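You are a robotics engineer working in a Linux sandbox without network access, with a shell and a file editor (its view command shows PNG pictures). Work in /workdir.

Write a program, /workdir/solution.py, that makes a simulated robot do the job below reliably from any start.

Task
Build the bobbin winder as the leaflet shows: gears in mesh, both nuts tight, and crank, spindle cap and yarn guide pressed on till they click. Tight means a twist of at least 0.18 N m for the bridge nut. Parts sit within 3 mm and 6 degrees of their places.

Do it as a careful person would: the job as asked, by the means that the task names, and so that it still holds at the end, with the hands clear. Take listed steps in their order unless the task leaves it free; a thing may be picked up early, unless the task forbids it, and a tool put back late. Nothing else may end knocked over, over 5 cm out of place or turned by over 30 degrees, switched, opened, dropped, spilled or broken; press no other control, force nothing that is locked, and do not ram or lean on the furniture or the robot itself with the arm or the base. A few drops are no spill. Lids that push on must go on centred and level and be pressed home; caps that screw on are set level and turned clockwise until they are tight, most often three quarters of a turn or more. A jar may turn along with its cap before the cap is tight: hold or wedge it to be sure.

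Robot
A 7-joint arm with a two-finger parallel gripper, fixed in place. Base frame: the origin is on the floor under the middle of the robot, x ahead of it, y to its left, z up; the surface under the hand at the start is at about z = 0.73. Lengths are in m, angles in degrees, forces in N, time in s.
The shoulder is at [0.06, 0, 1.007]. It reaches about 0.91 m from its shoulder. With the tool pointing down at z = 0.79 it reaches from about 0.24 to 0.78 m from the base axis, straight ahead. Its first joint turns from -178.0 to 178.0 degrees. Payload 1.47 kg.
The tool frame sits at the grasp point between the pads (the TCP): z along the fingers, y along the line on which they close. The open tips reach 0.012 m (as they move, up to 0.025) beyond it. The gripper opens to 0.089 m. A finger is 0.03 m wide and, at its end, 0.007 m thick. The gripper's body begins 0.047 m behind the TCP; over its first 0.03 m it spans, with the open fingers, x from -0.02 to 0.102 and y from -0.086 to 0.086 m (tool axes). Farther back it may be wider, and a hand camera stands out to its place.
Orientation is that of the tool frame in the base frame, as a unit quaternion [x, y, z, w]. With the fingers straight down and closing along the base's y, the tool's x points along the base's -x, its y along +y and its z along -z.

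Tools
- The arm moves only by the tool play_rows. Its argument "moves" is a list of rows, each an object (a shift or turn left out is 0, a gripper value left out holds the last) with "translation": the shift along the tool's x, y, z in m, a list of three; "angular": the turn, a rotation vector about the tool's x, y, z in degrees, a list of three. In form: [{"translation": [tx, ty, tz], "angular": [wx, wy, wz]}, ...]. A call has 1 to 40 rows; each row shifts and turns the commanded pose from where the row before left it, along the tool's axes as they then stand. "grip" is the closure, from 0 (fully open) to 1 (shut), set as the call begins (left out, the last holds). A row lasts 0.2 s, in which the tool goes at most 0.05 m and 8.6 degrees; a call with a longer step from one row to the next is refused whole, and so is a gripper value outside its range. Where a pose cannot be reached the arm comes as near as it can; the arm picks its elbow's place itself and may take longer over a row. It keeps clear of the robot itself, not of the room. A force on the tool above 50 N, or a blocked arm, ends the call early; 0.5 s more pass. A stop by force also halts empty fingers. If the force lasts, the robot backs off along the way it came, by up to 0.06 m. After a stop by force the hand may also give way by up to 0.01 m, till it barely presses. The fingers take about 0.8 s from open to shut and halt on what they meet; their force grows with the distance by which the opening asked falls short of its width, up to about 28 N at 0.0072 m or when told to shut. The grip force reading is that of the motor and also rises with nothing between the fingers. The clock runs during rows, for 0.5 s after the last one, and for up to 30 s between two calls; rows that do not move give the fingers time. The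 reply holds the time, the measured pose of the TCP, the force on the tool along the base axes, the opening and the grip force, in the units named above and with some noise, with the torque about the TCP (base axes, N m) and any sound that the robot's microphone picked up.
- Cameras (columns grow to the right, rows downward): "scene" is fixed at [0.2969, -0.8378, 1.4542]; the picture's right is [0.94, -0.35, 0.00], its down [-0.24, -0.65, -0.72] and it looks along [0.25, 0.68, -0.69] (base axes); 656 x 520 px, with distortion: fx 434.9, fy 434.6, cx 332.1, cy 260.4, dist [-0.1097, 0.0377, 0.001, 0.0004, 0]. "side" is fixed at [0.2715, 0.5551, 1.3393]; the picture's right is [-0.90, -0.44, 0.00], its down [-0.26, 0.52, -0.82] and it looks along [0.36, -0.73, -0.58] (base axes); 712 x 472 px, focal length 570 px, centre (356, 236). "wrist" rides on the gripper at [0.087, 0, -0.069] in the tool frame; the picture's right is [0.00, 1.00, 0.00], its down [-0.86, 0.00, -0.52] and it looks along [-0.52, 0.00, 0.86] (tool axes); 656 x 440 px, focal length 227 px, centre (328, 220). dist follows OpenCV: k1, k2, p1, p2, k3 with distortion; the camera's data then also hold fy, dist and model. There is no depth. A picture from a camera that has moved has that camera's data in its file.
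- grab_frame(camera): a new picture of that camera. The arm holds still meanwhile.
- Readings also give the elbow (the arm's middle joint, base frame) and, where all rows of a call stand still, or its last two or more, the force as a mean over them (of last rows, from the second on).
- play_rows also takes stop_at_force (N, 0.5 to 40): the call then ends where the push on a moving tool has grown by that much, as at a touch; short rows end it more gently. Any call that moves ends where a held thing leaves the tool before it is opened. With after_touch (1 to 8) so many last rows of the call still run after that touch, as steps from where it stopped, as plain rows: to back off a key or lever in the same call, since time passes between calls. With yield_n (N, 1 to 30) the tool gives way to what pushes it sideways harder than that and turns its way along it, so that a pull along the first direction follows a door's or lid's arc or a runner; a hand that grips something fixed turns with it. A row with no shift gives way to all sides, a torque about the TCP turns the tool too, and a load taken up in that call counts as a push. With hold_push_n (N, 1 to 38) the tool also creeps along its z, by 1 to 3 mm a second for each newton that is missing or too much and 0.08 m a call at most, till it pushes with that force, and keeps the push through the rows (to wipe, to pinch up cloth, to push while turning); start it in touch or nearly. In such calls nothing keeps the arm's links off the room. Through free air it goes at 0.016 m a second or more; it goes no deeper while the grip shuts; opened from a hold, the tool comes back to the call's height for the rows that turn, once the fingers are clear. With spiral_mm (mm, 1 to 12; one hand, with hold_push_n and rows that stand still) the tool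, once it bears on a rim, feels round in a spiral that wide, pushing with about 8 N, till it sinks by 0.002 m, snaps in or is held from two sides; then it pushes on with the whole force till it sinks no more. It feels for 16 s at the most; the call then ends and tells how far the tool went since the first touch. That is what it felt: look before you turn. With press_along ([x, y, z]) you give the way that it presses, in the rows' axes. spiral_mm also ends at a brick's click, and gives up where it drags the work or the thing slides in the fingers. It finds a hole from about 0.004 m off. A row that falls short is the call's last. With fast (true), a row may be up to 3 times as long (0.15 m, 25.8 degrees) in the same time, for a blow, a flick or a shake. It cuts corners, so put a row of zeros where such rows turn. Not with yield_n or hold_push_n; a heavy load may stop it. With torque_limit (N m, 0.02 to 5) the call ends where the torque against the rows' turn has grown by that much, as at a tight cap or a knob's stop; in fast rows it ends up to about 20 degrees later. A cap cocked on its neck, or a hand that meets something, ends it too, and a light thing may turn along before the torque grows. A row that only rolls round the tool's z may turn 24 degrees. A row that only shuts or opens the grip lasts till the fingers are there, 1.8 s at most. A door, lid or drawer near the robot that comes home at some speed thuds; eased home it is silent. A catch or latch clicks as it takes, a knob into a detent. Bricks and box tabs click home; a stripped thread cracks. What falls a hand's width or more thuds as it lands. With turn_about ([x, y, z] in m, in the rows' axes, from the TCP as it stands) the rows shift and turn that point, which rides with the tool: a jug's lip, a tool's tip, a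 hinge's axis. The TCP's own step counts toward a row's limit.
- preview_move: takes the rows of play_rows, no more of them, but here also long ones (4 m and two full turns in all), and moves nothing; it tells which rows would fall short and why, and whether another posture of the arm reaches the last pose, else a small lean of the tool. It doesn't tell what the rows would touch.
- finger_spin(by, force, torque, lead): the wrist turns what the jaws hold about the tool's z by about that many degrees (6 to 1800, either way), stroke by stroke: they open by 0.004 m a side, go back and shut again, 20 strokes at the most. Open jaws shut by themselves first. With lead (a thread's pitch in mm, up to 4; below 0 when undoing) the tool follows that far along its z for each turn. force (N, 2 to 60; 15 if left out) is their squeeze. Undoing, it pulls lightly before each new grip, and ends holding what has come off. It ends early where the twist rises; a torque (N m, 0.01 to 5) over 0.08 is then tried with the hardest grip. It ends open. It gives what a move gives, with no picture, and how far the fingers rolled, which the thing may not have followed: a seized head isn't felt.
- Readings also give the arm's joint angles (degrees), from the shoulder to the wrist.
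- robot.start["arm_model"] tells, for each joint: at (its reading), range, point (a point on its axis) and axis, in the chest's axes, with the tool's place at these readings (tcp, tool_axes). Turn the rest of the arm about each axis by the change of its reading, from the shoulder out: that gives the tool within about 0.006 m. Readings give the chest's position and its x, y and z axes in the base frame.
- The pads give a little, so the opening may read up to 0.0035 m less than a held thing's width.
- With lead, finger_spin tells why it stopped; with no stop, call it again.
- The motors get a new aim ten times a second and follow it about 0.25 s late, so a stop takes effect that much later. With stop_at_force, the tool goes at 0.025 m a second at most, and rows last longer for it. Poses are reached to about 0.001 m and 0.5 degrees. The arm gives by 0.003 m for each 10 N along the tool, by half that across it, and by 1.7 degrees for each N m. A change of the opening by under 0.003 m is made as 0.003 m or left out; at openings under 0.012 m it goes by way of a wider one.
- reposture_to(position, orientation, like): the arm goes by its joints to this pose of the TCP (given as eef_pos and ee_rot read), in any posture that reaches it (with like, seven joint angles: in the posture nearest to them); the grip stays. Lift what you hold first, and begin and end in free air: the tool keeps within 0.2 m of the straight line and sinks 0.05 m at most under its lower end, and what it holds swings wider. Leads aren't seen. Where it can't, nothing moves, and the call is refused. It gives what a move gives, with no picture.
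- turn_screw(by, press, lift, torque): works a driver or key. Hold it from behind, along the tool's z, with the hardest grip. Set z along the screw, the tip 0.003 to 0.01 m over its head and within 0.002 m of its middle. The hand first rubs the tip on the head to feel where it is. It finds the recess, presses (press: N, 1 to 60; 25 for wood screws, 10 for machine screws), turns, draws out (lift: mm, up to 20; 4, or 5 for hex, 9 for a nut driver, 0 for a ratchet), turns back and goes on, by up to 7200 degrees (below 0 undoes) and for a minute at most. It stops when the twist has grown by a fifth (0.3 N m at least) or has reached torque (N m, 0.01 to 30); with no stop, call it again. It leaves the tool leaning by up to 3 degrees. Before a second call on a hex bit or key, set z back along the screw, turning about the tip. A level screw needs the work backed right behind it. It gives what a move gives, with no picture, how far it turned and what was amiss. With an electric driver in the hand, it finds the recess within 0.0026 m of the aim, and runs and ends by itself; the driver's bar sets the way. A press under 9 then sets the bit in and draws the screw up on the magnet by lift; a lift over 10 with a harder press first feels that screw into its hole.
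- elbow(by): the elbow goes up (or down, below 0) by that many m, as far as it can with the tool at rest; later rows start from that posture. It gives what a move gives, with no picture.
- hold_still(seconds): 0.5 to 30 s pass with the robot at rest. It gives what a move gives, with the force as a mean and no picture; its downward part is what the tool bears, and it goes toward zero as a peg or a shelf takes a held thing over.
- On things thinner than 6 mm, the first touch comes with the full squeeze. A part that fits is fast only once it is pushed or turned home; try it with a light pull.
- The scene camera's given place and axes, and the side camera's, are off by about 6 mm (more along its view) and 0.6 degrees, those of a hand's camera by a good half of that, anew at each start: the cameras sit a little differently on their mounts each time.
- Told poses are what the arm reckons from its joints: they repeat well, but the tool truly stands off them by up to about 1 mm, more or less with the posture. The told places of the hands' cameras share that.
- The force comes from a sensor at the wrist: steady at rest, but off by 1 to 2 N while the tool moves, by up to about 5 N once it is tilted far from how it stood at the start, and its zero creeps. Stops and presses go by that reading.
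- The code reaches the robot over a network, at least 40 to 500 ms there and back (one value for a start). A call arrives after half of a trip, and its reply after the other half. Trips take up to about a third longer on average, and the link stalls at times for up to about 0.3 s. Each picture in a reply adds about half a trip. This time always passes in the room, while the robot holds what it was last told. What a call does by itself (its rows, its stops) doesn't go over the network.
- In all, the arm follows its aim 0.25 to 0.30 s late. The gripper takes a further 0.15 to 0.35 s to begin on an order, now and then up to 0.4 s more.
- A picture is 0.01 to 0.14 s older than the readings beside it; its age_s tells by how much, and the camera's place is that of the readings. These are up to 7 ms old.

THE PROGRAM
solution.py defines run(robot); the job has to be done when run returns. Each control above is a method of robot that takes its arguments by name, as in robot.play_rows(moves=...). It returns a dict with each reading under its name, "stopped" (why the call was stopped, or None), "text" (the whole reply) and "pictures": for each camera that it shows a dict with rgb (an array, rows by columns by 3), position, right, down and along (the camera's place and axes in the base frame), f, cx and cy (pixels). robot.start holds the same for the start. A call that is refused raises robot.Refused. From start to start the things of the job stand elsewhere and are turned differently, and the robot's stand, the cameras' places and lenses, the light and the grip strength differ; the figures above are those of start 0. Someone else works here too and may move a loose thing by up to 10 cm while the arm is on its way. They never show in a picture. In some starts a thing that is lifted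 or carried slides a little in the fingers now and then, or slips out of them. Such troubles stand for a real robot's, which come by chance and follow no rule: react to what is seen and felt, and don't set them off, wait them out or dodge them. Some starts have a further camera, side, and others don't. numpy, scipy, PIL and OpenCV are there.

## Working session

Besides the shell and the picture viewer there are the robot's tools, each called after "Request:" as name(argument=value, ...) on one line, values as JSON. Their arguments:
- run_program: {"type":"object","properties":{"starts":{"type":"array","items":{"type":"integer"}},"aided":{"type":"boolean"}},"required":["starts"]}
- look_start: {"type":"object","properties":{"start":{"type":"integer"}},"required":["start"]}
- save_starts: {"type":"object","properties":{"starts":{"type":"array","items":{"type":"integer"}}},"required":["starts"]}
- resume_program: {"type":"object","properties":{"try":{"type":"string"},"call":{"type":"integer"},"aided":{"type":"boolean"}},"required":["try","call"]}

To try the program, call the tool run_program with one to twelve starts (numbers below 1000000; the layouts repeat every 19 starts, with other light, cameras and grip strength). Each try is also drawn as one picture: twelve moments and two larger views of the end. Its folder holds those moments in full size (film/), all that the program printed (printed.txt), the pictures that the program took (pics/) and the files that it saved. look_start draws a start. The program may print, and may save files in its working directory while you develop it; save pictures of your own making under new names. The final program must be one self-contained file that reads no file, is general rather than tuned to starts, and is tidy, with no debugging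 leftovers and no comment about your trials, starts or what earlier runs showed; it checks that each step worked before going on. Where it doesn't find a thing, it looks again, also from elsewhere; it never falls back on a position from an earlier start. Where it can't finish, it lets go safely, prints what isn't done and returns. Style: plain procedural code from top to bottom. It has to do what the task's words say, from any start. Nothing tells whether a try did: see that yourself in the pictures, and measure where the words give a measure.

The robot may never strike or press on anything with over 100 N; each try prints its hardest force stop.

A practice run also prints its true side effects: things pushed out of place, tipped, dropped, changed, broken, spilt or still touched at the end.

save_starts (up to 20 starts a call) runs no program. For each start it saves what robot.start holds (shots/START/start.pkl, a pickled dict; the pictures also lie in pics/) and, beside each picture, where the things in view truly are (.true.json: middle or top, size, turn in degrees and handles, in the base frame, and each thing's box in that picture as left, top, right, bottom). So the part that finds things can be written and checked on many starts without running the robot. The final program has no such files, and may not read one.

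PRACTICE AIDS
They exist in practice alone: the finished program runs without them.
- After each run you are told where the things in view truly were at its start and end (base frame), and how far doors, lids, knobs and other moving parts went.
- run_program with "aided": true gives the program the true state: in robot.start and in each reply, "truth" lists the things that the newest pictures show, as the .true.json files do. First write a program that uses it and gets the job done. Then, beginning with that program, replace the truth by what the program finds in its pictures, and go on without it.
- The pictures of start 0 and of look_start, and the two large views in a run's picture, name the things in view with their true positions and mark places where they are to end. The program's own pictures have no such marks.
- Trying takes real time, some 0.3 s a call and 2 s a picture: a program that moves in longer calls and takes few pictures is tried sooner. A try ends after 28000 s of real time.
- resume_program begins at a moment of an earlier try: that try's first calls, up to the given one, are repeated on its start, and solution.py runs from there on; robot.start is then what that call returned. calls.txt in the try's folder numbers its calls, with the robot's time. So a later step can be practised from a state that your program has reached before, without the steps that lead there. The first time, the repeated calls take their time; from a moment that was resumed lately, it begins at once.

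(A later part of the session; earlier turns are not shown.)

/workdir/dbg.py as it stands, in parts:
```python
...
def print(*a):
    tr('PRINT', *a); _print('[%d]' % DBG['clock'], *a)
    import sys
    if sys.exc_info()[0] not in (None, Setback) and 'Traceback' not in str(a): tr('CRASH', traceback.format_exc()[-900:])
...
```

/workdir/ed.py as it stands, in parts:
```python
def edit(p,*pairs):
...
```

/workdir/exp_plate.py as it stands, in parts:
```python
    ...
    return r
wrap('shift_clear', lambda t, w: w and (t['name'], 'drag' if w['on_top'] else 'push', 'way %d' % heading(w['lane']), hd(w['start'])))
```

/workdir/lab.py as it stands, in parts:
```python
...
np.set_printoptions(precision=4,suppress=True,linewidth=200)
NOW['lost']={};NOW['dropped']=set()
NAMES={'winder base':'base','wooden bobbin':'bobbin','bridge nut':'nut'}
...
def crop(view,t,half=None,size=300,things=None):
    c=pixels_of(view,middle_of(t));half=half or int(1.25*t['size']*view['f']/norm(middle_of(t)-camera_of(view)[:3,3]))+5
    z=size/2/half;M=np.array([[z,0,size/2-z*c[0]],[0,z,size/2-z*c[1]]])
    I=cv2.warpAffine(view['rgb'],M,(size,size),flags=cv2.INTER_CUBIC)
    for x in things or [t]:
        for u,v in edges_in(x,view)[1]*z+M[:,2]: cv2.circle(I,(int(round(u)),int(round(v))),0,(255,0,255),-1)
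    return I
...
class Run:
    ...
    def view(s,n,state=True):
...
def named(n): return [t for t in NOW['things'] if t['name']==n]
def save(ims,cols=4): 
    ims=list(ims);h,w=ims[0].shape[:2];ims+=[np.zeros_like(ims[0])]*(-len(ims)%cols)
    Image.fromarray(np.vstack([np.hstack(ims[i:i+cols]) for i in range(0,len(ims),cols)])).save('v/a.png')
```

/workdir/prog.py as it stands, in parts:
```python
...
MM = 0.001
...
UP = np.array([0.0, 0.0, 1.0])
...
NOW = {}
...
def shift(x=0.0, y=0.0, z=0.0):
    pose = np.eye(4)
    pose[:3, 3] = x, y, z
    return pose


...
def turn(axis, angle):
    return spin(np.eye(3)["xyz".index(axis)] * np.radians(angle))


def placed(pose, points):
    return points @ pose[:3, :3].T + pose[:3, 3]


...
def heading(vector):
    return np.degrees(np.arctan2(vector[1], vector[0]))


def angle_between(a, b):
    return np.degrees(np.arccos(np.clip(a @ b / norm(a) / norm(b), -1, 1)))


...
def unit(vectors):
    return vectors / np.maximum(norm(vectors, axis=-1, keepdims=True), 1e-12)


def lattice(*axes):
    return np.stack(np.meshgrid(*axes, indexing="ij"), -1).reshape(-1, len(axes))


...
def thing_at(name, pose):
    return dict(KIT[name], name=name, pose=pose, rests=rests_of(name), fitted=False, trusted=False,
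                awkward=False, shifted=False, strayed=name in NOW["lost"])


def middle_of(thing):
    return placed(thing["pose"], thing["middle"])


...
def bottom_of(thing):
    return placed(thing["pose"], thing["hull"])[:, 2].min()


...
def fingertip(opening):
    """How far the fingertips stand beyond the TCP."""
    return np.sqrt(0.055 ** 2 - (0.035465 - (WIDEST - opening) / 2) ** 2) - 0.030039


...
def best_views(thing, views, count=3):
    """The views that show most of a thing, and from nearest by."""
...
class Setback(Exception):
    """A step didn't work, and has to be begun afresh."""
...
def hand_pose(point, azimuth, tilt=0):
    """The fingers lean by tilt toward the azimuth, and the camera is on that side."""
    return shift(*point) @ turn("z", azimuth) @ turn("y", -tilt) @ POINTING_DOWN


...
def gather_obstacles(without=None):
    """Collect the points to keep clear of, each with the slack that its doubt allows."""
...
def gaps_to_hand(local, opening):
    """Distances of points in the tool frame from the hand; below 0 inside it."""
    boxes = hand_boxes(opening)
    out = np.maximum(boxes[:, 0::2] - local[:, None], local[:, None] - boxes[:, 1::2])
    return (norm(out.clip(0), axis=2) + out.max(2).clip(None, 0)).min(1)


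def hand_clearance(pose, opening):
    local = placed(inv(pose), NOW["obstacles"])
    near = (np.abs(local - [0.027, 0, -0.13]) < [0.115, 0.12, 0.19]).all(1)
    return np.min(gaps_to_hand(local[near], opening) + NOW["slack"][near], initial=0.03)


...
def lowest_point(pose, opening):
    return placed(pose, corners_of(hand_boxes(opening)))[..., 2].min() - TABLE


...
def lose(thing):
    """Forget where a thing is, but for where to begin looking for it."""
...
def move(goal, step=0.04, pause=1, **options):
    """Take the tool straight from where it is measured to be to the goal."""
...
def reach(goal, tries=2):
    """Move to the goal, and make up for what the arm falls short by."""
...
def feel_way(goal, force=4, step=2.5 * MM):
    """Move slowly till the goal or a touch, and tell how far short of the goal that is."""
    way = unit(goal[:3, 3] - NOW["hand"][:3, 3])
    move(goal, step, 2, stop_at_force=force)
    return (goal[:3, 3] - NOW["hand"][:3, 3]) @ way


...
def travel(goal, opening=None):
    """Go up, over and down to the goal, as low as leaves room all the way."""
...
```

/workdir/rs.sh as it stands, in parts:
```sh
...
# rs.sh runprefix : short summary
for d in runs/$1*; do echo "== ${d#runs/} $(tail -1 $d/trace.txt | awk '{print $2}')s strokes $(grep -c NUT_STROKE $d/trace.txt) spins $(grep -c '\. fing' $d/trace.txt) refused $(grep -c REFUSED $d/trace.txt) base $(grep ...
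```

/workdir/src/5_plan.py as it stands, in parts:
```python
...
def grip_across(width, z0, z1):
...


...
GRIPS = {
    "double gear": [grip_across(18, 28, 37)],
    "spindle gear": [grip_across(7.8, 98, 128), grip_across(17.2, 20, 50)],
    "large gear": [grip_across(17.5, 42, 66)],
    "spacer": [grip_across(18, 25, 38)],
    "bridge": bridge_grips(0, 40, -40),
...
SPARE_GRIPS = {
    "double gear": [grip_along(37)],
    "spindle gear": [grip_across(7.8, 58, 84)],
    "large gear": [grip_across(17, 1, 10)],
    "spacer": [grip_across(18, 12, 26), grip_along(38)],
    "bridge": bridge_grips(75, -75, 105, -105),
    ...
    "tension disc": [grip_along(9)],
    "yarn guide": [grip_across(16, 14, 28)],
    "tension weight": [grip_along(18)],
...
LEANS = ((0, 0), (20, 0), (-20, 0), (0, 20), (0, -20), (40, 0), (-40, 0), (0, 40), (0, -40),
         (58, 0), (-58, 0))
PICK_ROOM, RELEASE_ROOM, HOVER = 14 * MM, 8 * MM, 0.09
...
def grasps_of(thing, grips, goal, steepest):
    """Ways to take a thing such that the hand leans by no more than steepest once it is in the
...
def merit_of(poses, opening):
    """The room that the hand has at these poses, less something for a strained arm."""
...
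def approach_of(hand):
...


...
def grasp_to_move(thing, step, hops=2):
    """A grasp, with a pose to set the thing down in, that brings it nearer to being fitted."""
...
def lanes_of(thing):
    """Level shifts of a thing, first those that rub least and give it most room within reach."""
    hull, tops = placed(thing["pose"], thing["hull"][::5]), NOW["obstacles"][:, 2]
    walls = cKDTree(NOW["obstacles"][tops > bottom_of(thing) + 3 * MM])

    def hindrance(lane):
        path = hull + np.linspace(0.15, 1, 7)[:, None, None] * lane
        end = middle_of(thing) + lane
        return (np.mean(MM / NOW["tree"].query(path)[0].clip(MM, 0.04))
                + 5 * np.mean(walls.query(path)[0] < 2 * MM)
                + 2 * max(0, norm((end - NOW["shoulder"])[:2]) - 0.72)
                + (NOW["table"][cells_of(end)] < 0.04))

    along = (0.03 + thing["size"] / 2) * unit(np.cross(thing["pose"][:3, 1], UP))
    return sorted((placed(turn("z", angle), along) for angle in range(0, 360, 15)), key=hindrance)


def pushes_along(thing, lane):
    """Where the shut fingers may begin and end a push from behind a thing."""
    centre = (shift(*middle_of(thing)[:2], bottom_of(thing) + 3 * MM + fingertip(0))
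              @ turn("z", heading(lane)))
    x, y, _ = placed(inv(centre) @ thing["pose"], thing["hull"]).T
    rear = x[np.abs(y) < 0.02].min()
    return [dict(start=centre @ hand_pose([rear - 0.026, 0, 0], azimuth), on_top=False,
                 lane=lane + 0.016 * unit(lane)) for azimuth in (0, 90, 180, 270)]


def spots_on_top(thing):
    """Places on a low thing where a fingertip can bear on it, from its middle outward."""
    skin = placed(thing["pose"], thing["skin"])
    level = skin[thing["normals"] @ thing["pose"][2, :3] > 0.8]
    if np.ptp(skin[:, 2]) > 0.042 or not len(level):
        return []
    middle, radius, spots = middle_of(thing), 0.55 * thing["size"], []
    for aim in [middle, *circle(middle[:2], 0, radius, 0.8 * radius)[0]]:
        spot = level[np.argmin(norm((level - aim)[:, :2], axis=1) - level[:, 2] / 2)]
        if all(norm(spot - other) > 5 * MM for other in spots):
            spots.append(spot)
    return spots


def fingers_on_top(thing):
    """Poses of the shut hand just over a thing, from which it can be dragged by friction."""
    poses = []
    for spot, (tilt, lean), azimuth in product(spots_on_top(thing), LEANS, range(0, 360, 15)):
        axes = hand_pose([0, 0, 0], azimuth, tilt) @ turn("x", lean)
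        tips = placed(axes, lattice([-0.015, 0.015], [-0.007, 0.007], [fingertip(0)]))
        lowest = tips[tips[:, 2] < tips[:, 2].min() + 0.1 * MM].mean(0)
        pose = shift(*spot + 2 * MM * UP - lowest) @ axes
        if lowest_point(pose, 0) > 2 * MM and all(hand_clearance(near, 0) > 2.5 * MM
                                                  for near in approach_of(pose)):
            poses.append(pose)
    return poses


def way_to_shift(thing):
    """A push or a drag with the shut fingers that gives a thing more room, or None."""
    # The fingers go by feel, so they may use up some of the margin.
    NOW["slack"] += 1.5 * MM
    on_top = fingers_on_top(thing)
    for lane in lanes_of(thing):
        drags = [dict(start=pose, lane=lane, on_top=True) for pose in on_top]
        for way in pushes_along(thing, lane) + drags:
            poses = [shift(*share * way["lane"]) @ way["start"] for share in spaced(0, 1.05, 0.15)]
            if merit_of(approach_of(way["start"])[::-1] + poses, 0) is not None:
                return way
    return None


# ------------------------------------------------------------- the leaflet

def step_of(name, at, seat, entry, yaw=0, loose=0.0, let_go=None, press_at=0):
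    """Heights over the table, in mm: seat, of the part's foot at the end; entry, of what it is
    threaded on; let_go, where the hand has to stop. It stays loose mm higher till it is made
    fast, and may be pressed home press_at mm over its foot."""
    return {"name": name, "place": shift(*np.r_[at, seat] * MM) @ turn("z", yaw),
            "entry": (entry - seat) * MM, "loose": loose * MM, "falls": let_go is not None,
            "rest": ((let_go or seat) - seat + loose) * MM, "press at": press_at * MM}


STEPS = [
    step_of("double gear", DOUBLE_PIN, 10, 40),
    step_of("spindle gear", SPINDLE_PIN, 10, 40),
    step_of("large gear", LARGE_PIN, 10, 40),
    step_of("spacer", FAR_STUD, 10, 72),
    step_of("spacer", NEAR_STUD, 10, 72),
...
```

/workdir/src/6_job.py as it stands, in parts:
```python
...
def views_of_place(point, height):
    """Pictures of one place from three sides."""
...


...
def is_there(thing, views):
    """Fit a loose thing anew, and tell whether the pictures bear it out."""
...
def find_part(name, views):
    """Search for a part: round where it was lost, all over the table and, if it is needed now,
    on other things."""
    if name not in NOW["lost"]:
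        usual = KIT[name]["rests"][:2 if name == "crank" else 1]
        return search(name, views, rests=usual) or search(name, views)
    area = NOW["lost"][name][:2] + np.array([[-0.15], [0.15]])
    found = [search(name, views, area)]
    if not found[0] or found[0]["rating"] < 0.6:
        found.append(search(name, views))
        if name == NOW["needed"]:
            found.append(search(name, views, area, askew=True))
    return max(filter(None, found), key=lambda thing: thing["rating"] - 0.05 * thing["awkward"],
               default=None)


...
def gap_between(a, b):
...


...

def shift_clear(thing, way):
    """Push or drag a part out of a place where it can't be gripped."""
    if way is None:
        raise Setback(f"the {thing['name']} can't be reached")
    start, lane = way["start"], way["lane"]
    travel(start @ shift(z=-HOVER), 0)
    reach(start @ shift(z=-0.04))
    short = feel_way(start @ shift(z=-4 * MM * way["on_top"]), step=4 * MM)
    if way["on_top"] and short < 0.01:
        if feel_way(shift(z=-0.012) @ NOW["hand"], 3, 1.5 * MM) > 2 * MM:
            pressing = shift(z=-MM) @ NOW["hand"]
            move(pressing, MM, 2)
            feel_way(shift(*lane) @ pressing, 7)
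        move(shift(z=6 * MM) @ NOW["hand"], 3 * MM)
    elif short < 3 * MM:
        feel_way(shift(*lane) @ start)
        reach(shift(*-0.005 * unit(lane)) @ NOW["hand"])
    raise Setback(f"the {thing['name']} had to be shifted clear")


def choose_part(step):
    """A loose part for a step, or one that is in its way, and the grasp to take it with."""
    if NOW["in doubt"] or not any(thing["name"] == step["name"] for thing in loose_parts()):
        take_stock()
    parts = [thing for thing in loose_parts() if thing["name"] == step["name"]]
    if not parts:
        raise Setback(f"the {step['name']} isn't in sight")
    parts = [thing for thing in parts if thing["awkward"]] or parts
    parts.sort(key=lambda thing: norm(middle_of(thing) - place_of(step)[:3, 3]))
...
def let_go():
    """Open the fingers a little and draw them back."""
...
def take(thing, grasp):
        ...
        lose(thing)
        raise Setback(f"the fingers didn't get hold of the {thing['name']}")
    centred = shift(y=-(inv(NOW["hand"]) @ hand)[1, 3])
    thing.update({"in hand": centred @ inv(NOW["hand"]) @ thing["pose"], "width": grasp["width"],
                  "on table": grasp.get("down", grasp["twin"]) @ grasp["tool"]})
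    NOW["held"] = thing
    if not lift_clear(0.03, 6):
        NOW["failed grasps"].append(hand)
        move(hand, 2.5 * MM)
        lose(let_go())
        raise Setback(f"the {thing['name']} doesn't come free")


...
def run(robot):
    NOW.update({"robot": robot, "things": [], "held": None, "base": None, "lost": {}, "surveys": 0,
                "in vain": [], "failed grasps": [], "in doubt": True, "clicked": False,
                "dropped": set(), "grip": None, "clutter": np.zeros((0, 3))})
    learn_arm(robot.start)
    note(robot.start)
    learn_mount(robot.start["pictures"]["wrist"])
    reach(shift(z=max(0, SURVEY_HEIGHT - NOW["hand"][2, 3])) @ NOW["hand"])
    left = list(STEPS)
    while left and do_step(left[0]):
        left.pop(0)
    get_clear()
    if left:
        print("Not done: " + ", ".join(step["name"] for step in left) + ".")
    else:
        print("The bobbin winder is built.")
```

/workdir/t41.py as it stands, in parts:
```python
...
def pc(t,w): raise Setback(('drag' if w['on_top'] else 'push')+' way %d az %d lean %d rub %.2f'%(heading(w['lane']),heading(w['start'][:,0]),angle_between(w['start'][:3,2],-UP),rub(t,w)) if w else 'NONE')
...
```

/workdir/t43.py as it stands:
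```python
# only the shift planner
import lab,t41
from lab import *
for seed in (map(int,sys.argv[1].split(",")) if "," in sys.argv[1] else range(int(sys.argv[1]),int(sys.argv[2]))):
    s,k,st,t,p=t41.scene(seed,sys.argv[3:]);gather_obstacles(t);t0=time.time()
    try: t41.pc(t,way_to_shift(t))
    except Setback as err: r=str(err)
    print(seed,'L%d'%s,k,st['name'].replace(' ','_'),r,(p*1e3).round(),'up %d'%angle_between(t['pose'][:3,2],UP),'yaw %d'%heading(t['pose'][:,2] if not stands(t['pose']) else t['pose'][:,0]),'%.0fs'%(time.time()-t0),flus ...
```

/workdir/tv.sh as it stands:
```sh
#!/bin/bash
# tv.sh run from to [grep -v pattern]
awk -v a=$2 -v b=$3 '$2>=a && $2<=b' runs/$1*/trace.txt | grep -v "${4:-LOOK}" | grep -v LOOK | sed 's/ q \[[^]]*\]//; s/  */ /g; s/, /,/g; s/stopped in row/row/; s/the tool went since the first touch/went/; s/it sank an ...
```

```bash
cd /workdir; cp solution.py v/exp043.py; cat src_038/*.py > solution.py; md5sum solution.py; for s in 114 120 125 159 160; do echo "== $s"; grep -E "DROP|FOUND|SHIFT_CLEAR" runs/043_start$s/trace.txt | sed 's/  */ /g; s/array//g; s/, /,/g' | cut -c1-170 | uniq -f2 | head -24; done
```

```text
e373b688820cb50ee1f1a88a090c1d78  solution.py
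== 114
 355 645.2 DROP drive collar [-38. -13. 88.]
 403 706.8 FOUND drive collar ('0.83',True,([-40.,-15.,21.]),152) TRUE [(([-38.,-16.,22.]),28)]
 403 706.8 SHIFT_CLEAR ('drive collar','drag','way -146','az -149 tilt 19')
 457 821.3 FOUND drive collar ('0.88',True,([-49.,-18.,15.]),179) TRUE [(([-47.,-20.,16.]),0)]
 513 916.4 FOUND drive collar ('0.73',False,([-187.,-116.,15.]),90) TRUE [(([-186.,-117.,15.]),90)]
 594 1075.5 DROP spindle cap [ 27. -135. 61.]
 642 1137.5 FOUND spindle cap ('0.74',True,([ 27.,-135.,31.]),9) TRUE [(([ 28.,-136.,35.]),0)]
 701 1253.4 FOUND spindle cap ('0.76',False,([-170.,-145.,9.]),0) TRUE [(([-170.,-146.,9.]),0)]
 747 1333.0 DROP tension disc [-18. -88. 94.]
 795 1396.7 FOUND tension disc ('0.71',False,([-107.,-101.,4.]),0) TRUE [(([-106.,-102.,5.]),180)]
 831 1461.6 DROP yarn guide [ -14. -122. 106.]
 879 1522.3 FOUND yarn guide ('0.64',True,([ -4.,-112.,39.]),39) TRUE [(([ -2.,-113.,37.]),40)]
 930 1613.5 FOUND yarn guide ('0.62',True,([ -31.,-124.,31.]),27) TRUE [(([ -2.,-113.,37.]),40)]
 930 1613.5 SHIFT_CLEAR None
 972 1687.8 FOUND yarn guide ('0.59',True,([ -4.,-112.,38.]),39) TRUE [(([ -2.,-113.,37.]),40)]
 972 1687.8 SHIFT_CLEAR None
1013 1765.9 FOUND yarn guide ('0.67',True,([ -34.,-125.,33.]),34) TRUE [(([ -2.,-113.,37.]),40)]
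1013 1765.9 SHIFT_CLEAR None
1054 1841.5 FOUND yarn guide ('0.61',True,([ -4.,-112.,38.]),39) TRUE [(([ -2.,-113.,37.]),40)]
1054 1841.5 SHIFT_CLEAR None
1095 1917.2 FOUND yarn guide ('0.67',True,([ -34.,-125.,33.]),34) TRUE [(([ -2.,-113.,37.]),40)]
1095 1917.2 SHIFT_CLEAR None
1136 1996.6 FOUND yarn guide ('0.62',True,([ -4.,-112.,38.]),39) TRUE [(([ -2.,-113.,37.]),40)]
1136 1996.6 SHIFT_CLEAR None
== 120
 201 333.5 DROP nut [ 25. 56. 100.]
 249 389.9 FOUND nut ('0.85',False,([101.,63.,6.]),0) TRUE [(([ 136.,-467.,6.]),0),(([101.,62.,6.]),0)]
 303 482.1 DROP nut [-8. -8. 90.]
 351 537.7 FOUND nut ('0.84',True,([-10.,-8.,63.]),7) TRUE [(([-9.,-8.,64.]),0),(([ 1.,135.,70.]),0)]
 409 636.8 FOUND nut ('0.87',False,([-153.,201.,6.]),0) TRUE [(([-152.,201.,6.]),0),(([ 1.,135.,70.]),0)]
 508 774.9 FOUND crank ('0.58',False,([-149.,-264.,11.]),90) TRUE [(([-149.,-264.,11.]),90)]
 572 900.7 DROP drive collar [-35. -12. 98.]
 621 957.6 FOUND drive collar ('0.41',False,([-94.,651.,15.]),90) TRUE [(([-218.,303.,-724.]),180)]
 621 957.6 SHIFT_CLEAR ('drive collar','drag','way -132','az 29 tilt 39')
 662 1039.8 FOUND drive collar None TRUE [(([-218.,303.,-724.]),180)]
== 125
 87 140.7 FOUND double gear ('0.69',False,([-239.,81.,18.]),0) TRUE [(([-238.,81.,18.]),0)]
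 273 471.6 DROP nut [ 16. 72. 100.]
 322 530.6 FOUND nut ('0.61',False,([74.,79.,13.]),90) TRUE [(([74.,80.,13.]),90),(([ -80.,-279.,6.]),0)]
 405 654.9 FOUND nut ('0.62',False,([-167.,200.,13.]),90) TRUE [(([-168.,200.,13.]),90),(([ -1.,135.,70.]),0)]
 461 733.0 FOUND nut ('0.85',False,([-42.,171.,6.]),0) TRUE [(([-42.,171.,6.]),0),(([ -1.,135.,70.]),0)]
 473 756.0 DROP nut [-26. -76. 89.]
 521 814.1 FOUND nut ('0.82',True,([-44.,-79.,12.]),7) TRUE [(([-45.,-78.,16.]),180),(([ -0.,135.,70.]),0)]
 521 814.1 SHIFT_CLEAR ('nut','drag','way 157','az 75 tilt 0')
 576 915.2 FOUND nut ('0.67',False,([-59.,-72.,6.]),0) TRUE [(([-60.,-72.,12.]),145),(([ -0.,135.,70.]),0)]
 644 1041.8 FOUND nut ('0.79',False,([-113.,-326.,6.]),0) TRUE []
 820 1340.6 DROP drive collar [40. 40. 68.]
 869 1400.0 FOUND drive collar ('0.80',False,([168.,109.,6.]),0) TRUE [(([167.,108.,6.]),0)]
 971 1585.8 DROP tension disc [ 36. -123. 95.]
1019 1645.1 FOUND tension disc ('0.80',False,([ 95.,-100.,4.]),0) TRUE [(([ 95.,-100.,5.]),180)]
1051 1705.0 DROP yarn guide [-29. -94. 105.]
1099 1761.8 FOUND yarn guide ('0.82',True,([-30.,-94.,44.]),0) TRUE [(([-30.,-94.,43.]),0)]
1155 1869.9 FOUND yarn guide ('0.66',False,([ -99.,-271.,8.]),89) TRUE [(([ -98.,-271.,8.]),89)]
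1204 1951.0 DROP tension weight [ 35. -118. 98.]
1252 2007.7 FOUND tension weight ('0.59',False,([65.,22.,12.]),90) TRUE [(([65.,22.,12.]),90)]
1252 2007.7 SHIFT_CLEAR ('tension weight','drag','way 3','az 0 tilt 0')
1305 2107.0 FOUND tension weight ('0.61',False,([74.,21.,12.]),90) TRUE [(([73.,22.,12.]),90)]
1364 2194.9 FOUND tension weight ('0.51',False,([-156.,196.,12.]),90) TRUE [(([-157.,197.,12.]),90)]
1419 2278.6 FOUND tension weight ('0.62',False,([-154.,198.,9.]),180) TRUE [(([-155.,199.,9.]),180)]
1476 2358.1 FOUND tension weight ('0.65',False,([-223.,163.,9.]),180) TRUE [(([-223.,163.,9.]),0)]
== 159
 194 360.0 DROP nut [ 38. 130. 70.]
 242 422.8 FOUND nut ('0.91',True,([ 38.,129.,15.]),5) TRUE [(([ 38.,129.,16.]),0),(([ -40.,-376.,6.]),0)]
 299 535.1 FOUND nut ('0.85',False,([-154.,212.,6.]),0) TRUE [(([-154.,212.,6.]),0),(([ -40.,-376.,6.]),0)]
 334 593.7 DROP nut [ 6. -136. 89.]
 382 658.0 FOUND nut ('0.89',True,([ 5.,-140.,15.]),2) TRUE [(([ -0.,135.,70.]),0),(([ 5.,-139.,16.]),0)]
 438 770.4 FOUND nut ('0.84',False,([ -96.,-371.,6.]),0) TRUE [(([ -0.,135.,70.]),0),(([ -96.,-370.,6.]),0)]
 491 846.4 FOUND nut ('0.80',False,([-131.,-434.,6.]),0) TRUE [(([ -0.,135.,70.]),0),(([-130.,-434.,6.]),0)]
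 598 1054.6 DROP drive collar [ 33. -100. 87.]
 647 1114.5 FOUND drive collar ('0.90',True,([ 33.,-97.,14.]),178) TRUE [(([ 33.,-97.,16.]),0)]
 647 1114.5 SHIFT_CLEAR ('drive collar','drag','way 6','az -59 tilt 0')
 701 1215.5 FOUND drive collar ('0.73',False,([ 61.,-93.,6.]),0) TRUE [(([ 60.,-93.,12.]),27)]
 752 1313.1 FOUND drive collar ('0.76',False,([ 61.,-93.,6.]),0) TRUE [(([ 60.,-93.,12.]),27)]
 761 1356.1 SHIFT_CLEAR ('drive collar','drag','way -29','az 0 tilt 0')
 817 1458.6 FOUND drive collar ('0.84',False,([ 72.,-94.,6.]),0) TRUE [(([ 71.,-94.,6.]),0)]
 876 1572.0 DROP spindle cap [ -34. -122. 91.]
 924 1632.0 FOUND spindle cap ('0.82',False,([-88.,-52.,9.]),180) TRUE [(([-87.,-52.,9.]),180)]
 988 1734.8 FOUND spindle cap ('0.77',False,([-156.,219.,9.]),0) TRUE [(([-157.,219.,9.]),0)]
1038 1818.8 DROP tension disc [-31. -70. 95.]
1086 1875.9 FOUND tension disc ('0.80',False,([-145.,-89.,4.]),0) TRUE [(([-145.,-88.,4.]),0)]
1118 1937.2 DROP yarn guide [ -29. -110. 95.]
1166 1995.1 FOUND yarn guide ('0.74',False,([-119.,-160.,8.]),89) TRUE [(([-119.,-161.,8.]),89)]
1241 2132.2 DROP tension weight [ 37. -103. 97.]
1289 2190.4 FOUND tension weight ('0.73',True,([ 39.,-110.,20.]),4) TRUE [(([ 39.,-110.,19.]),0)]
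1348 2303.8 FOUND tension weight ('0.70',False,([ -8.,-271.,9.]),0) TRUE [(([ -9.,-270.,9.]),0)]
== 160
 206 362.6 DROP nut [33. 73. 70.]
 255 418.3 FOUND nut ('0.87',True,([38.,74.,37.]),9) TRUE [(([38.,75.,38.]),1),(([-227.,-391.,6.]),0)]
 314 520.6 FOUND nut ('0.84',False,([-155.,262.,6.]),0) TRUE [(([-155.,262.,6.]),0),(([-227.,-391.,6.]),0)]
 349 577.1 DROP nut [ -26. -136. 89.]
 397 635.9 FOUND nut ('0.79',False,([ 8.,-206.,6.]),0) TRUE [(([ 0.,135.,70.]),0),(([ 8.,-206.,6.]),0)]
 504 810.6 DROP drive collar [-31. -54. 98.]
 553 866.8 FOUND drive collar ('0.84',False,([-88.,-91.,6.]),0) TRUE [(([-87.,-91.,6.]),180)]
 630 1008.0 DROP spindle cap [ -19. -112. 101.]
 679 1063.5 FOUND spindle cap ('0.69',True,([ -11.,-105.,23.]),93) TRUE [(([ -10.,-105.,21.]),90)]
 679 1063.5 SHIFT_CLEAR ('spindle cap','drag','way 160','az -14 tilt 57')
 735 1166.6 FOUND spindle cap ('0.69',True,([ -14.,-104.,22.]),94) TRUE [(([ -14.,-104.,21.]),90)]
 793 1253.8 FOUND spindle cap ('0.71',True,([ -16.,-102.,23.]),94) TRUE [(([ -16.,-102.,21.]),90)]
 850 1346.4 FOUND spindle cap ('0.72',True,([ -12.,-109.,20.]),93) TRUE [(([ -12.,-109.,21.]),90)]
 850 1346.4 SHIFT_CLEAR ('spindle cap','drag','way -61','az 14 tilt 19')
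 905 1446.4 FOUND spindle cap ('0.86',True,([ 0.,-102.,20.]),164) TRUE [(([ -0.,-102.,20.]),160)]
 905 1446.4 SHIFT_CLEAR ('spindle cap','drag','way -94','az 0 tilt 19')
 960 1546.1 FOUND spindle cap ('0.80',True,([ -2.,-101.,19.]),159) TRUE [(([ -1.,-102.,20.]),161)]
 960 1546.1 SHIFT_CLEAR ('spindle cap','drag','way -2','az 0 tilt 39')
1014 1642.0 FOUND spindle cap ('0.85',True,([ -1.,-102.,19.]),160) TRUE [(([ -0.,-102.,20.]),159)]
1014 1642.0 SHIFT_CLEAR ('spindle cap','drag','way -80','az 0 tilt 39')
1068 1739.9 FOUND spindle cap ('0.85',True,([ -1.,-102.,20.]),163) TRUE [(([ -0.,-102.,20.]),161)]
1068 1739.9 SHIFT_CLEAR ('spindle cap','drag','way -82','az 0 tilt 39')
```

```bash
cd /workdir && grep -n "50 N\|above\|force on" runs/043_start160/trace.txt | cut -c1-330 | head -5; W=150 ./tv.sh 043_start160 1095 1116 | grep -v SEARCH; echo; W=150 ./tv.sh 043_start160 1180 1207| grep -v SEARCH; echo;  W=150 ./tv.sh 043_start160 1478 1495 | grep -v SEARCH; echo; W=150 ./tv.sh 043_start160 1570 1588 | grep -v SEARCH
```

```text
1186: 805 1291.7   . play 12 p [0.5455, -0.1082, 0.7978] F [-0.9, -1.2, 2.7] Tz 0.0 o 0.022 g 27.7 q [-18, 20, 1, 121, 22, 41, 75] stops so far: 1, the hardest at 51 N / stopped in row 12: the force on the tool passed its limit at 51 N (the readings are from after the stop)
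 681 1096.0 . play 1 grip=1.0 p [0.5397,-0.1211,0.9591] F [-0.2,-0.8,-0.1] Tz 0.0 o 0.0 g 22.3 
 682 1098.7 . repo 0 p [0.463,-0.078,0.9598] F [2.1,4.2,0.4] Tz -0.63 o 0.0 g 22.4 
 683 1100.5 . play 6 p [0.4622,-0.0783,0.8384] F [2.3,4.0,0.5] Tz -0.61 o 0.0 g 22.3 
 684 1102.3 . play 6 p [0.5044,-0.0902,0.8132] F [2.3,4.4,0.4] Tz -0.66 o 0.0 g 22.0 
 685 1103.5 . play 3 p [0.5037,-0.0894,0.8132] F [1.8,4.0,0.0] Tz -0.6 o 0.0 g 21.7 
 686 1106.4 . play 12 stop_a=4 p [0.5337,-0.0967,0.7937] F [2.2,3.7,-0.1] Tz -0.57 o 0.0 g 21.9 
 686 1106.4 FEEL_WAY -> short -0.1 (1s)
 687 1108.8 . play 11 stop_a=3 p [0.5336,-0.0971,0.7865] F [1.8,4.1,0.4] Tz -0.63 o 0.0 g 22.0 row 9: touch
 687 1108.8 FEEL_WAY -> short 4.8 (3s)
 688 1110.2 . play 4 p [0.5335,-0.0971,0.7865] F [1.7,4.0,2.1] Tz -0.61 o 0.0 g 22.3 
 689 1114.1 . play 17 stop_a=7 p [0.4978,-0.0848,0.7843] F [2.1,4.0,0.4] Tz -0.61 o 0.0 g 22.3 
 689 1114.1 FEEL_WAY -> short -0.8 (4s)
 690 1115.3 . play 3 p [0.4983,-0.0849,0.7896] F [2.1,4.0,0.0] Tz -0.61 o 0.0 g 21.5 
 690 1115.3 PRINT Beginning again: the spindle cap had to be shifted clear.
 690 1115.3 GET_CLEAR 

 736 1184.2 . play 1 grip=0.6 p [0.5485,-0.1143,0.9399] F [0.1,-0.3,-0.2] Tz -0.01 o 0.036 g 0.2 
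 737 1188.3 . repo 0 p [0.5384,-0.1268,0.94] F [0.5,-0.3,-0.6] Tz 0.01 o 0.036 g 0.1 
 738 1189.8 . play 5 p [0.5385,-0.1262,0.8583] F [0.4,-0.4,-0.6] Tz 0.02 o 0.036 g 0.1 
 739 1189.8 IS_THERE -> spindle cap True 0.71 err [-0.2 -1.2 1.4] tilt 90 (0s)
 740 1191.8 . play 6 p [0.5413,-0.1131,0.8053] F [0.5,-0.8,-0.2] Tz 0.02 o 0.036 g 0.1 
 741 1192.9 . play 3 p [0.5416,-0.1143,0.8053] F [0.1,-0.7,-0.5] Tz 0.02 o 0.036 g 0.1 
 742 1192.9 IS_THERE -> spindle cap True 0.69 err [-0.5 -1.7 1.4] tilt 90 (0s)
 743 1194.2 . play 3 p [0.541,-0.1147,0.8051] F [0.3,-0.5,-1.1] Tz 0.01 o 0.036 g 0.1 
 744 1195.4 . play 3 p [0.5402,-0.1139,0.8054] F [0.5,-0.5,-0.4] Tz 0.02 o 0.036 g 0.0 
 745 1198.7 . play 11 stop_a=4 p [0.5443,-0.1053,0.7719] F [0.5,-0.8,-0.5] Tz 0.03 o 0.036 g 0.0 
 745 1198.7 FEEL_WAY -> short 0.2 (1s)
 746 1200.1 . play 1 grip=1.0 p [0.5418,-0.104,0.7714] F [-5.9,1.3,1.9] Tz -0.09 o 0.022 g 27.7 
 747 1201.4 . play 18 stop_a=6 p [0.5435,-0.1035,0.7786] F [-0.6,1.8,-0.9] Tz -0.02 o 0.022 g 27.6 row 4: touch
 747 1201.4 FEEL_WAY -> short 72.5 (5s)
 748 1202.8 . play 4 p [0.5443,-0.1023,0.774] F [-5.6,7.4,6.3] Tz -0.16 o 0.022 g 28.0 
 748 1202.8 LET_GO 
 749 1204.7 . play 1 grip=0.66 p [0.5441,-0.1023,0.7742] F [0.3,-0.7,-0.4] Tz 0.02 o 0.0299 g 0.0 
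 750 1206.5 . play 6 p [0.5388,-0.1223,0.8302] F [0.4,-0.3,-0.7] Tz 0.02 o 0.0299 g 0.1 
 750 1206.5 PRINT Beginning again: the spindle cap doesn't come free.
 750 1206.5 GET_CLEAR 

 907 1479.0 . repo 0 p [0.5656,-0.1332,0.9395] F [0.1,-1.0,-1.0] Tz 0.0 o 0.0 g 22.6 stops so far: 1,the hardest at 51 N
 908 1480.4 . play 4 p [0.5663,-0.1329,0.8685] F [0.1,-1.6,-1.1] Tz 0.0 o 0.0 g 22.7 stops so far: 1,the hardest at 51 N
 909 1482.1 . play 6 p [0.567,-0.1161,0.8215] F [0.2,-1.4,-0.9] Tz 0.01 o 0.0 g 22.1 stops so far: 1,the hardest at 51 N
 910 1483.3 . play 3 p [0.5657,-0.1163,0.8215] F [0.2,-1.6,-1.1] Tz 0.0 o 0.0 g 22.4 stops so far: 1,the hardest at 51 N
 911 1486.3 . play 12 stop_a=4 p [0.5657,-0.1039,0.7879] F [0.3,-1.2,-0.6] Tz 0.01 o 0.0 g 22.4 stops so far: 1,the hardest at 51 N
 911 1486.3 FEEL_WAY -> short 0.2 (1s)
 912 1488.1 . play 10 stop_a=3 p [0.5654,-0.1046,0.7812] F [-0.4,-1.7,-0.5] Tz -0.02 o 0.0 g 22.3 stops so far: 1,the hardest at 51 N / row 6: touch
 912 1488.1 FEEL_WAY -> short 5.3 (2s)
 913 1489.3 . play 3 p [0.5652,-0.1047,0.781] F [-1.3,-1.7,2.0] Tz 0.0 o 0.0 g 22.5 stops so far: 1,the hardest at 51 N
 914 1493.3 . play 17 stop_a=7 p [0.5627,-0.1405,0.7793] F [0.6,-1.4,-0.9] Tz 0.02 o 0.0 g 21.9 stops so far: 1,the hardest at 51 N
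 914 1493.3 FEEL_WAY -> short 1.1 (3s)
 915 1494.5 . play 3 p [0.5629,-0.1403,0.7856] F [0.0,-1.1,-1.2] Tz 0.0 o 0.0 g 22.5 stops so far: 1,the hardest at 51 N
 915 1494.5 PRINT Beginning again: the spindle cap had to be shifted clear.
 915 1494.5 GET_CLEAR 

 961 1571.8 . play 1 grip=1.0 p [0.5597,-0.1116,0.941] F [0.4,-0.9,-0.1] Tz -0.03 o 0.0 g 21.0 stops so far: 1,the hardest at 51 N
 962 1573.6 . repo 0 p [0.558,-0.1651,0.9413] F [0.2,-1.3,-1.5] Tz 0.02 o 0.0 g 21.3 stops so far: 1,the hardest at 51 N
 963 1575.2 . play 5 p [0.5585,-0.1649,0.8501] F [1.1,-1.6,-1.5] Tz 0.11 o 0.0 g 20.7 stops so far: 1,the hardest at 51 N
 964 1576.9 . play 6 p [0.5579,-0.1328,0.8122] F [0.8,-1.7,-1.5] Tz 0.09 o 0.0 g 21.2 stops so far: 1,the hardest at 51 N
 965 1578.1 . play 3 p [0.5579,-0.133,0.8122] F [0.8,-1.4,-1.8] Tz 0.08 o 0.0 g 21.2 stops so far: 1,the hardest at 51 N
 966 1580.9 . play 11 stop_a=4 p [0.5583,-0.1096,0.7849] F [0.6,-1.2,-1.5] Tz 0.06 o 0.0 g 20.6 stops so far: 1,the hardest at 51 N
 966 1580.9 FEEL_WAY -> short -0.0 (1s)
 967 1583.1 . play 11 stop_a=3 p [0.5592,-0.1108,0.7785] F [1.2,-1.7,-1.0] Tz 0.09 o 0.0 g 21.1 stops so far: 1,the hardest at 51 N / row 8: touch
 967 1583.1 FEEL_WAY -> short 5.6 (2s)
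 968 1584.5 . play 4 p [0.5587,-0.1106,0.7787] F [1.9,-2.2,1.0] Tz 0.04 o 0.0 g 20.5 stops so far: 1,the hardest at 51 N
 969 1585.7 . play 18 stop_a=7 p [0.5601,-0.1111,0.778] F [0.7,-2.1,0.4] Tz 0.09 o 0.0 g 20.8 stops so far: 1,the hardest at 51 N / row 3: touch
 969 1585.7 FEEL_WAY -> short 36.2 (3s)
 970 1587.0 . play 3 p [0.5606,-0.1106,0.7827] F [0.8,-1.2,-1.7] Tz 0.08 o 0.0 g 20.9 stops so far: 1,the hardest at 51 N
 970 1587.0 PRINT Beginning again: the spindle cap had to be shifted clear.
 970 1587.0 GET_CLEAR 
```

```bash
cd /workdir && python - <<'E'
from ed import edit
edit('src/5_plan.py', ('def pushes_along(thing, lane):', 'def spots_on_top(thing):'), '''def shut_hands(azimuths):
    """Poses of the shut hand at several slants, each with its lowest edge at the origin."""
    for (tilt, lean), azimuth in product(LEANS, azimuths):
        axes = hand_pose([0, 0, 0], azimuth, tilt) @ turn("x", lean)
        tips = placed(axes, lattice([-0.015, 0.015], [-0.007, 0.007], [fingertip(0)]))
        yield shift(*-tips[tips[:, 2] < tips[:, 2].min() + 0.1 * MM].mean(0)) @ axes


def pushes_along(thing, lane):
    """Poses of the shut hand just behind a thing, from which it can be pushed along a lane."""
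    def is_off(pose):
        return gaps_to_hand(placed(inv(pose), hull), 0).min() > 4 * MM

    hull, middle = placed(thing["pose"], thing["hull"][::3]), middle_of(thing)
    heights = [bottom_of(thing) + 3 * MM] + [middle[2]] * thing["awkward"]
    for height, hand in product(heights, shut_hands(heading(lane) + np.arange(0, 360, 90))):
        backs = np.arange(0.012, thing["size"] + 0.025, 0.003)
        start = next(filter(is_off, (shift(*np.r_[middle[:2], height] - back * unit(lane)) @ hand
                                     for back in backs)), None)
        if start is not None and all(map(is_off, approach_of(start))):
            yield start


''')
edit('src/5_plan.py', ('def fingers_on_top(thing):', '# ------------------------------------------------------------- the leaflet'), '''def way_to_shift(thing):
    """A push with the shut fingers, or a drag with them on top, that gives a thing more room and
    is unlike those that were tried at this place; or None."""
    def fits(start):
        return lowest_point(start, 0) > 2 * MM and all(hand_clearance(pose, 0) > 2.5 * MM
                                                       for pose in approach_of(start))

    # The fingers go by feel, so they may use up some of the margin.
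    NOW["slack"] += 1.5 * MM
    tops = [shift(*spot + 2 * MM * UP) @ hand
            for spot, hand in product(spots_on_top(thing), shut_hands(range(0, 360, 15)))]
    tops, place = list(filter(fits, tops)), middle_of(thing)
    for lane, on_top in product(lanes_of(thing), (False, True)):
        if any(norm(way["place"] - place) < 8 * MM and way["on top"] == on_top
               and angle_between(way["lane"], lane) < 50 for way in NOW["shifts"]):
            continue
        for start in tops if on_top else filter(fits, pushes_along(thing, lane)):
            poses = [shift(*share * lane) @ start for share in np.linspace(0.15, 1, 7)]
            if merit_of(approach_of(start)[::-1] + poses, 0) is not None:
                return {"place": place, "start": start, "lane": lane, "on top": on_top}
    return None


''')
edit('src/5_plan.py', '    along = (0.03 + thing["size"] / 2)', '    along = (0.035 + thing["size"] / 2)',
 '''"yarn guide": [grip_across(16, 14, 28)],''', '''"yarn guide": [grip_across(16, 14, 28), grip_across(17.5, 59, 63)],''')
edit('src/6_job.py', ('def shift_clear(thing, way):', 'def choose_part(step):'), '''def shift_clear(thing, way):
    """Push or drag a part out of a place where it can't be gripped."""
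    if way is None:
        raise Setback(f"the {thing['name']} can't be reached")
    start, lane, on_top = way["start"], way["lane"], way["on top"]
    views = best_views(thing, views_of_place(way["place"], 0.21))
    if not is_there(thing, views) or norm(middle_of(thing) - way["place"]) > 5 * MM:
        NOW["in vain"].append((thing["name"], way["place"]))
        raise Setback(f"the {thing['name']} isn't where it seemed")
    NOW["shifts"].append(way)
    travel(start @ shift(z=-HOVER), 0)
    reach(start @ shift(z=-0.04))
    short = feel_way(start @ shift(z=-4 * MM * on_top), step=4 * MM)
    if on_top and short < 0.01:
        if feel_way(shift(z=-0.012) @ NOW["hand"], 3, 1.5 * MM) > 2 * MM:
            pressing = shift(z=-MM) @ NOW["hand"]
            move(pressing, MM, 2)
            feel_way(shift(*lane) @ pressing, 7)
        move(shift(z=6 * MM) @ NOW["hand"], 3 * MM)
    elif short < 3 * MM:
        feel_way(shift(*lane) @ start)
        reach(shift(*-0.005 * unit(lane)) @ NOW["hand"])
    raise Setback(f"the {thing['name']} had to be shifted clear")


''',
'''        move(hand, 2.5 * MM)
        lose(let_go())''', '''        feel_way(hand)
        lose(let_go())''',
'''    if not found[0] or found[0]["rating"] < 0.6:
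''', '''    # A part that seems to touch the base plate may be leaning on its edge.
    if not found[0] or found[0]["rating"] < 0.6 or gap_between(found[0], NOW["base"]) < 3 * MM:
''',
'''                "dropped": set(), "grip": None, "clutter": np.zeros((0, 3))})''',
'''                "dropped": set(), "shifts": [], "grip": None, "clutter": np.zeros((0, 3))})''')
E
sed -i "s/w\['on_top'\]/w['on top']/" t41.py exp_plate.py; sed -i "s/^NOW\['lost'\]={};NOW\['dropped'\]=set()/NOW['lost']={};NOW['dropped']=set();NOW['shifts']=[]/" lab.py
cat > t44.py <<'E'
# recorded hard cases
import lab,t41
from lab import *
for run,n,name in (('043_start114',881,'yarn guide'),('043_start160',907,'spindle cap'),('043_start160',681,'spindle cap')):
    R=Run(run)
    if name=='spindle cap':
        # pose from the next look that knew it, else truth
        k=min((v['n'] for v in R.V if v['n']>=n),default=None)
    e=[v for v in R.V if v['n']>=n][0];R.view(e['n']);NOW['dropped'].add(name)
    NOW['things']=[t for t in NOW['things'] if t['name']!=name or name=='yarn guide']
    if name=='spindle cap':
        p=NOW['base']['pose']@(shift(0,-.102,.020)@turn('x',160) if n>900 else shift(-.010,-.105,.021)@turn('z',40)@turn('y',90))@shift(z=-.009)
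        NOW['things'].append(thing_at(name,p))
    t=named(name)[0];t['awkward']=True;NOW['in doubt']=False
    print(run,name,(placed(inv(NOW['base']['pose']),middle_of(t))*1e3).round(),angle_between(t['pose'][:3,2],UP).round())
    st=[s for s in STEPS if s['name']==name][0]
    for i in range(3):
        t0=time.time();gather_obstacles(t)
        if i==0:
            g=grasp_to_move(t,st);print(' grasp',g and (g['width'],heading((g['twin']@g['tool'])[:,0]),angle_between((g['twin']@g['tool'])[:3,2],-UP)),'%.0fs'%(time.time()-t0));t0=time.time()
        w=way_to_shift(t)
        try: t41.pc(t,w)
        except Setback as err: print(' ',err,'%.0fs'%(time.time()-t0),flush=True)
        if w: NOW['shifts'].append(w)
    NOW['shifts']=[]
E
(timeout 500 python t44.py > v/c0.txt 2>&1 &  timeout 500 python t43.py 0,1,3,4,6,9,15,20,26,38,75,79,88,95 > v/c1.txt 2>&1; wait); cat v/c0.txt v/c1.txt
```

```text
043_start114 yarn guide [  -4. -112.   39.] 39.0
 grasp None 8s
  NONE 34s
  NONE 32s
  NONE 25s
043_start160 spindle cap [   0. -102.   20.] 160.0
 grasp None 1s
  drag way -89 az 0 lean 39 rub 0.03 10s
  drag way 0 az 0 lean 39 rub 0.03 11s
  NONE 28s
043_start160 spindle cap [ -10. -105.   21.] 90.0
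 grasp None 3s
  NONE 32s
  NONE 34s
  NONE 35s
0 L12 11 spindle_cap drag way 0 az 90 lean 19 rub 0.00 [ 29. -80.] up 90 yaw -44 22s
1 L17 9 drive_collar drag way 169 az -90 lean 39 rub 0.00 [ -22. -104.] up 0 yaw -10 16s
3 L7 3 spacer drag way 74 az 0 lean 0 rub 0.00 [ 16. 132.] up 90 yaw 74 16s
4 L2 14 tension_weight drag way 0 az 90 lean 0 rub 0.00 [ 27. -95.] up 90 yaw 165 19s
6 L17 9 drive_collar drag way 170 az 0 lean 0 rub 0.00 [-45. -90.] up 90 yaw -54 25s
9 L17 13 yarn_guide drag way -1 az 0 lean 39 rub 0.00 [ 28. -56.] up 89 yaw -106 21s
15 L5 11 spindle_cap drag way 18 az 14 lean 39 rub 0.00 [   7. -108.] up 180 yaw 78 15s
20 L12 7 nut drag way 176 az -105 lean 39 rub 0.00 [-23. -61.] up 180 yaw -153 7s
26 L12 9 drive_collar drag way -176 az 0 lean 57 rub 0.00 [-30. -74.] up 90 yaw -161 12s
38 L11 9 drive_collar NONE [-16. -67.] up 90 yaw -79 35s
75 L1 6 nut drag way 86 az 90 lean 0 rub 0.00 [ 25. 131.] up 0 yaw -18 9s
79 L9 14 tension_weight drag way -95 az 75 lean 57 rub 0.00 [  -2. -119.] up 90 yaw -140 22s
88 L14 6 nut NONE [-17. 135.] up 90 yaw -7 33s
95 L17 9 drive_collar drag way -4 az 0 lean 39 rub 0.00 [  -2. -103.] up 90 yaw -79 12s
```

```bash
cd /workdir && cat > t45.py <<'E'
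import lab,t41
from lab import *
R=Run('043_start114');name='yarn guide'
V=[R.view(v['n']) for v in R.V if 860<v['n']<890]
R.view([v for v in R.V if v['n']>=881][0]['n']);t=named(name)[0];t['awkward']=True
save([crop(v,t,size=330,half=None) for v in V[-4:]],4)
C=NOW['clutter'];g=cKDTree(placed(t['pose'],t['hull'])).query(C)[0];print('clutter near',(g<.035).sum(),(g<.1).sum());NOW['clutter']=C[g>.035]
B=inv(NOW['base']['pose']);print('foot',placed(B@t['pose'],np.zeros(3))*1e3,'head',placed(B@t['pose'],.066*UP)*1e3)
gather_obstacles(t)
for grip in GRIPS[name]+SPARE_GRIPS[name]:
    G=grasps_of(t,[grip],shift(z=0)@t['rests'][0],56)
    S=sorted(((round(min(hand_clearance(p,g['width']+.007) for p in approach_of(g['twin']@g['tool']))*1e3,1),round(heading((g['twin']@g['tool'])[:,0])),round(angle_between((g['twin']@g['tool'])[:3,2],-UP))) for g in G),reverse=True)
    print(grip['width'],len(G),S[:3])
t0=time.time()
try: t41.pc(t,way_to_shift(t))
except Setback as err: print(err,time.time()-t0)
E
python t45.py
```

```text
clutter near 0 0
foot [  16.3304 -105.8745   13.1604] head [ -23.9832 -117.4809   64.1124]
0.016 87 [(np.float64(-6.0), 17, 15), (np.float64(-6.0), 17, 15), (np.float64(-6.0), 17, 15)]
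0.066 0 []
0.016 49 [(np.float64(-6.0), -163, 45), (np.float64(-6.0), -163, 45), (np.float64(-6.1), 17, 35)]
0.0175 105 [(np.float64(-0.6), 17, 0), (np.float64(-0.6), 17, 0), (np.float64(-0.6), 17, 0)]
NONE 24.841805458068848
```

View /workdir/v/a.png

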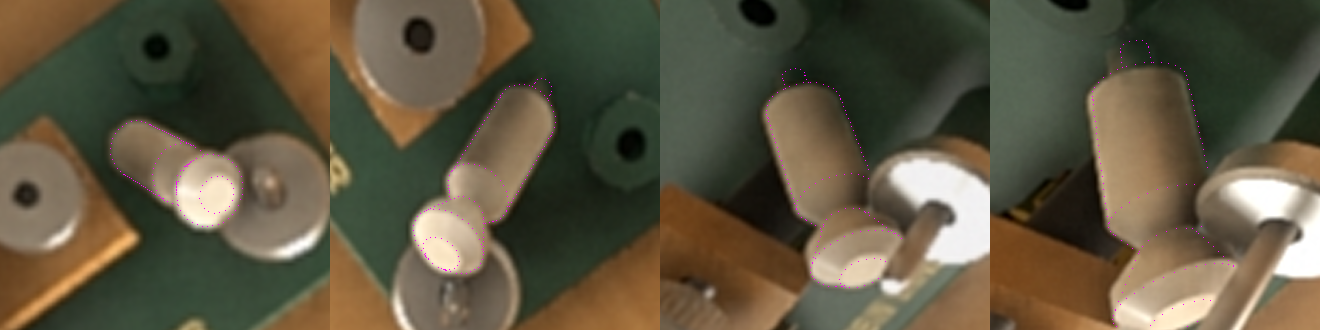

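```bash
cd /workdir && python - <<'E'
from ed import edit
edit('src/5_plan.py', ('    hull, middle = placed(thing["pose"], thing["hull"][::3]), middle_of(thing)\n    heights', 'def spots_on_top(thing):'), '''    hull, backs = placed(thing["pose"], thing["hull"][::3]), np.arange(12, 160, 3) * MM
    low, high = hull[:, 2].min() + 3 * MM, hull[:, 2].max() - 0.01
    for height in np.arange(low, max(low, high) + MM, 0.015) if thing["awkward"] else [low]:
        aim = np.r_[hull[np.abs(hull[:, 2] - height - 5 * MM) < 9 * MM, :2].mean(0), height]
        for hand in shut_hands(heading(lane) + np.arange(0, 360, 90)):
            poses = (shift(*aim - back * unit(lane)) @ hand for back in backs)
            start = next(filter(is_off, poses), None)
            if start is not None and all(map(is_off, approach_of(start))):
                yield start


''')
E
python t45.py 2>&1 | tail -1; timeout 400 python t43.py 38,88,
```

```text
NONE 50.07875299453735
38 L11 9 drive_collar NONE [-16. -67.] up 90 yaw -79 47s
88 L14 6 nut NONE [-17. 135.] up 90 yaw -7 26sTraceback (most recent call last):
  File "/workdir/t43.py", line 4, in <module>
    for seed in (map(int,sys.argv[1].split(",")) if "," in sys.argv[1] else range(int(sys.argv[1]),int(sys.argv[2]))):
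                 ^^^^^^^^^^^^^^^^^^^^^^^^^^^^^^^^^^^^^^^^^^^^^^^^^^^^^^^^^^^^^^^^^^^^^^^^^^^^^^^^^^^^^^^^^^^^^^^^^^^
ValueError: invalid literal for int() with base 10: ''
```

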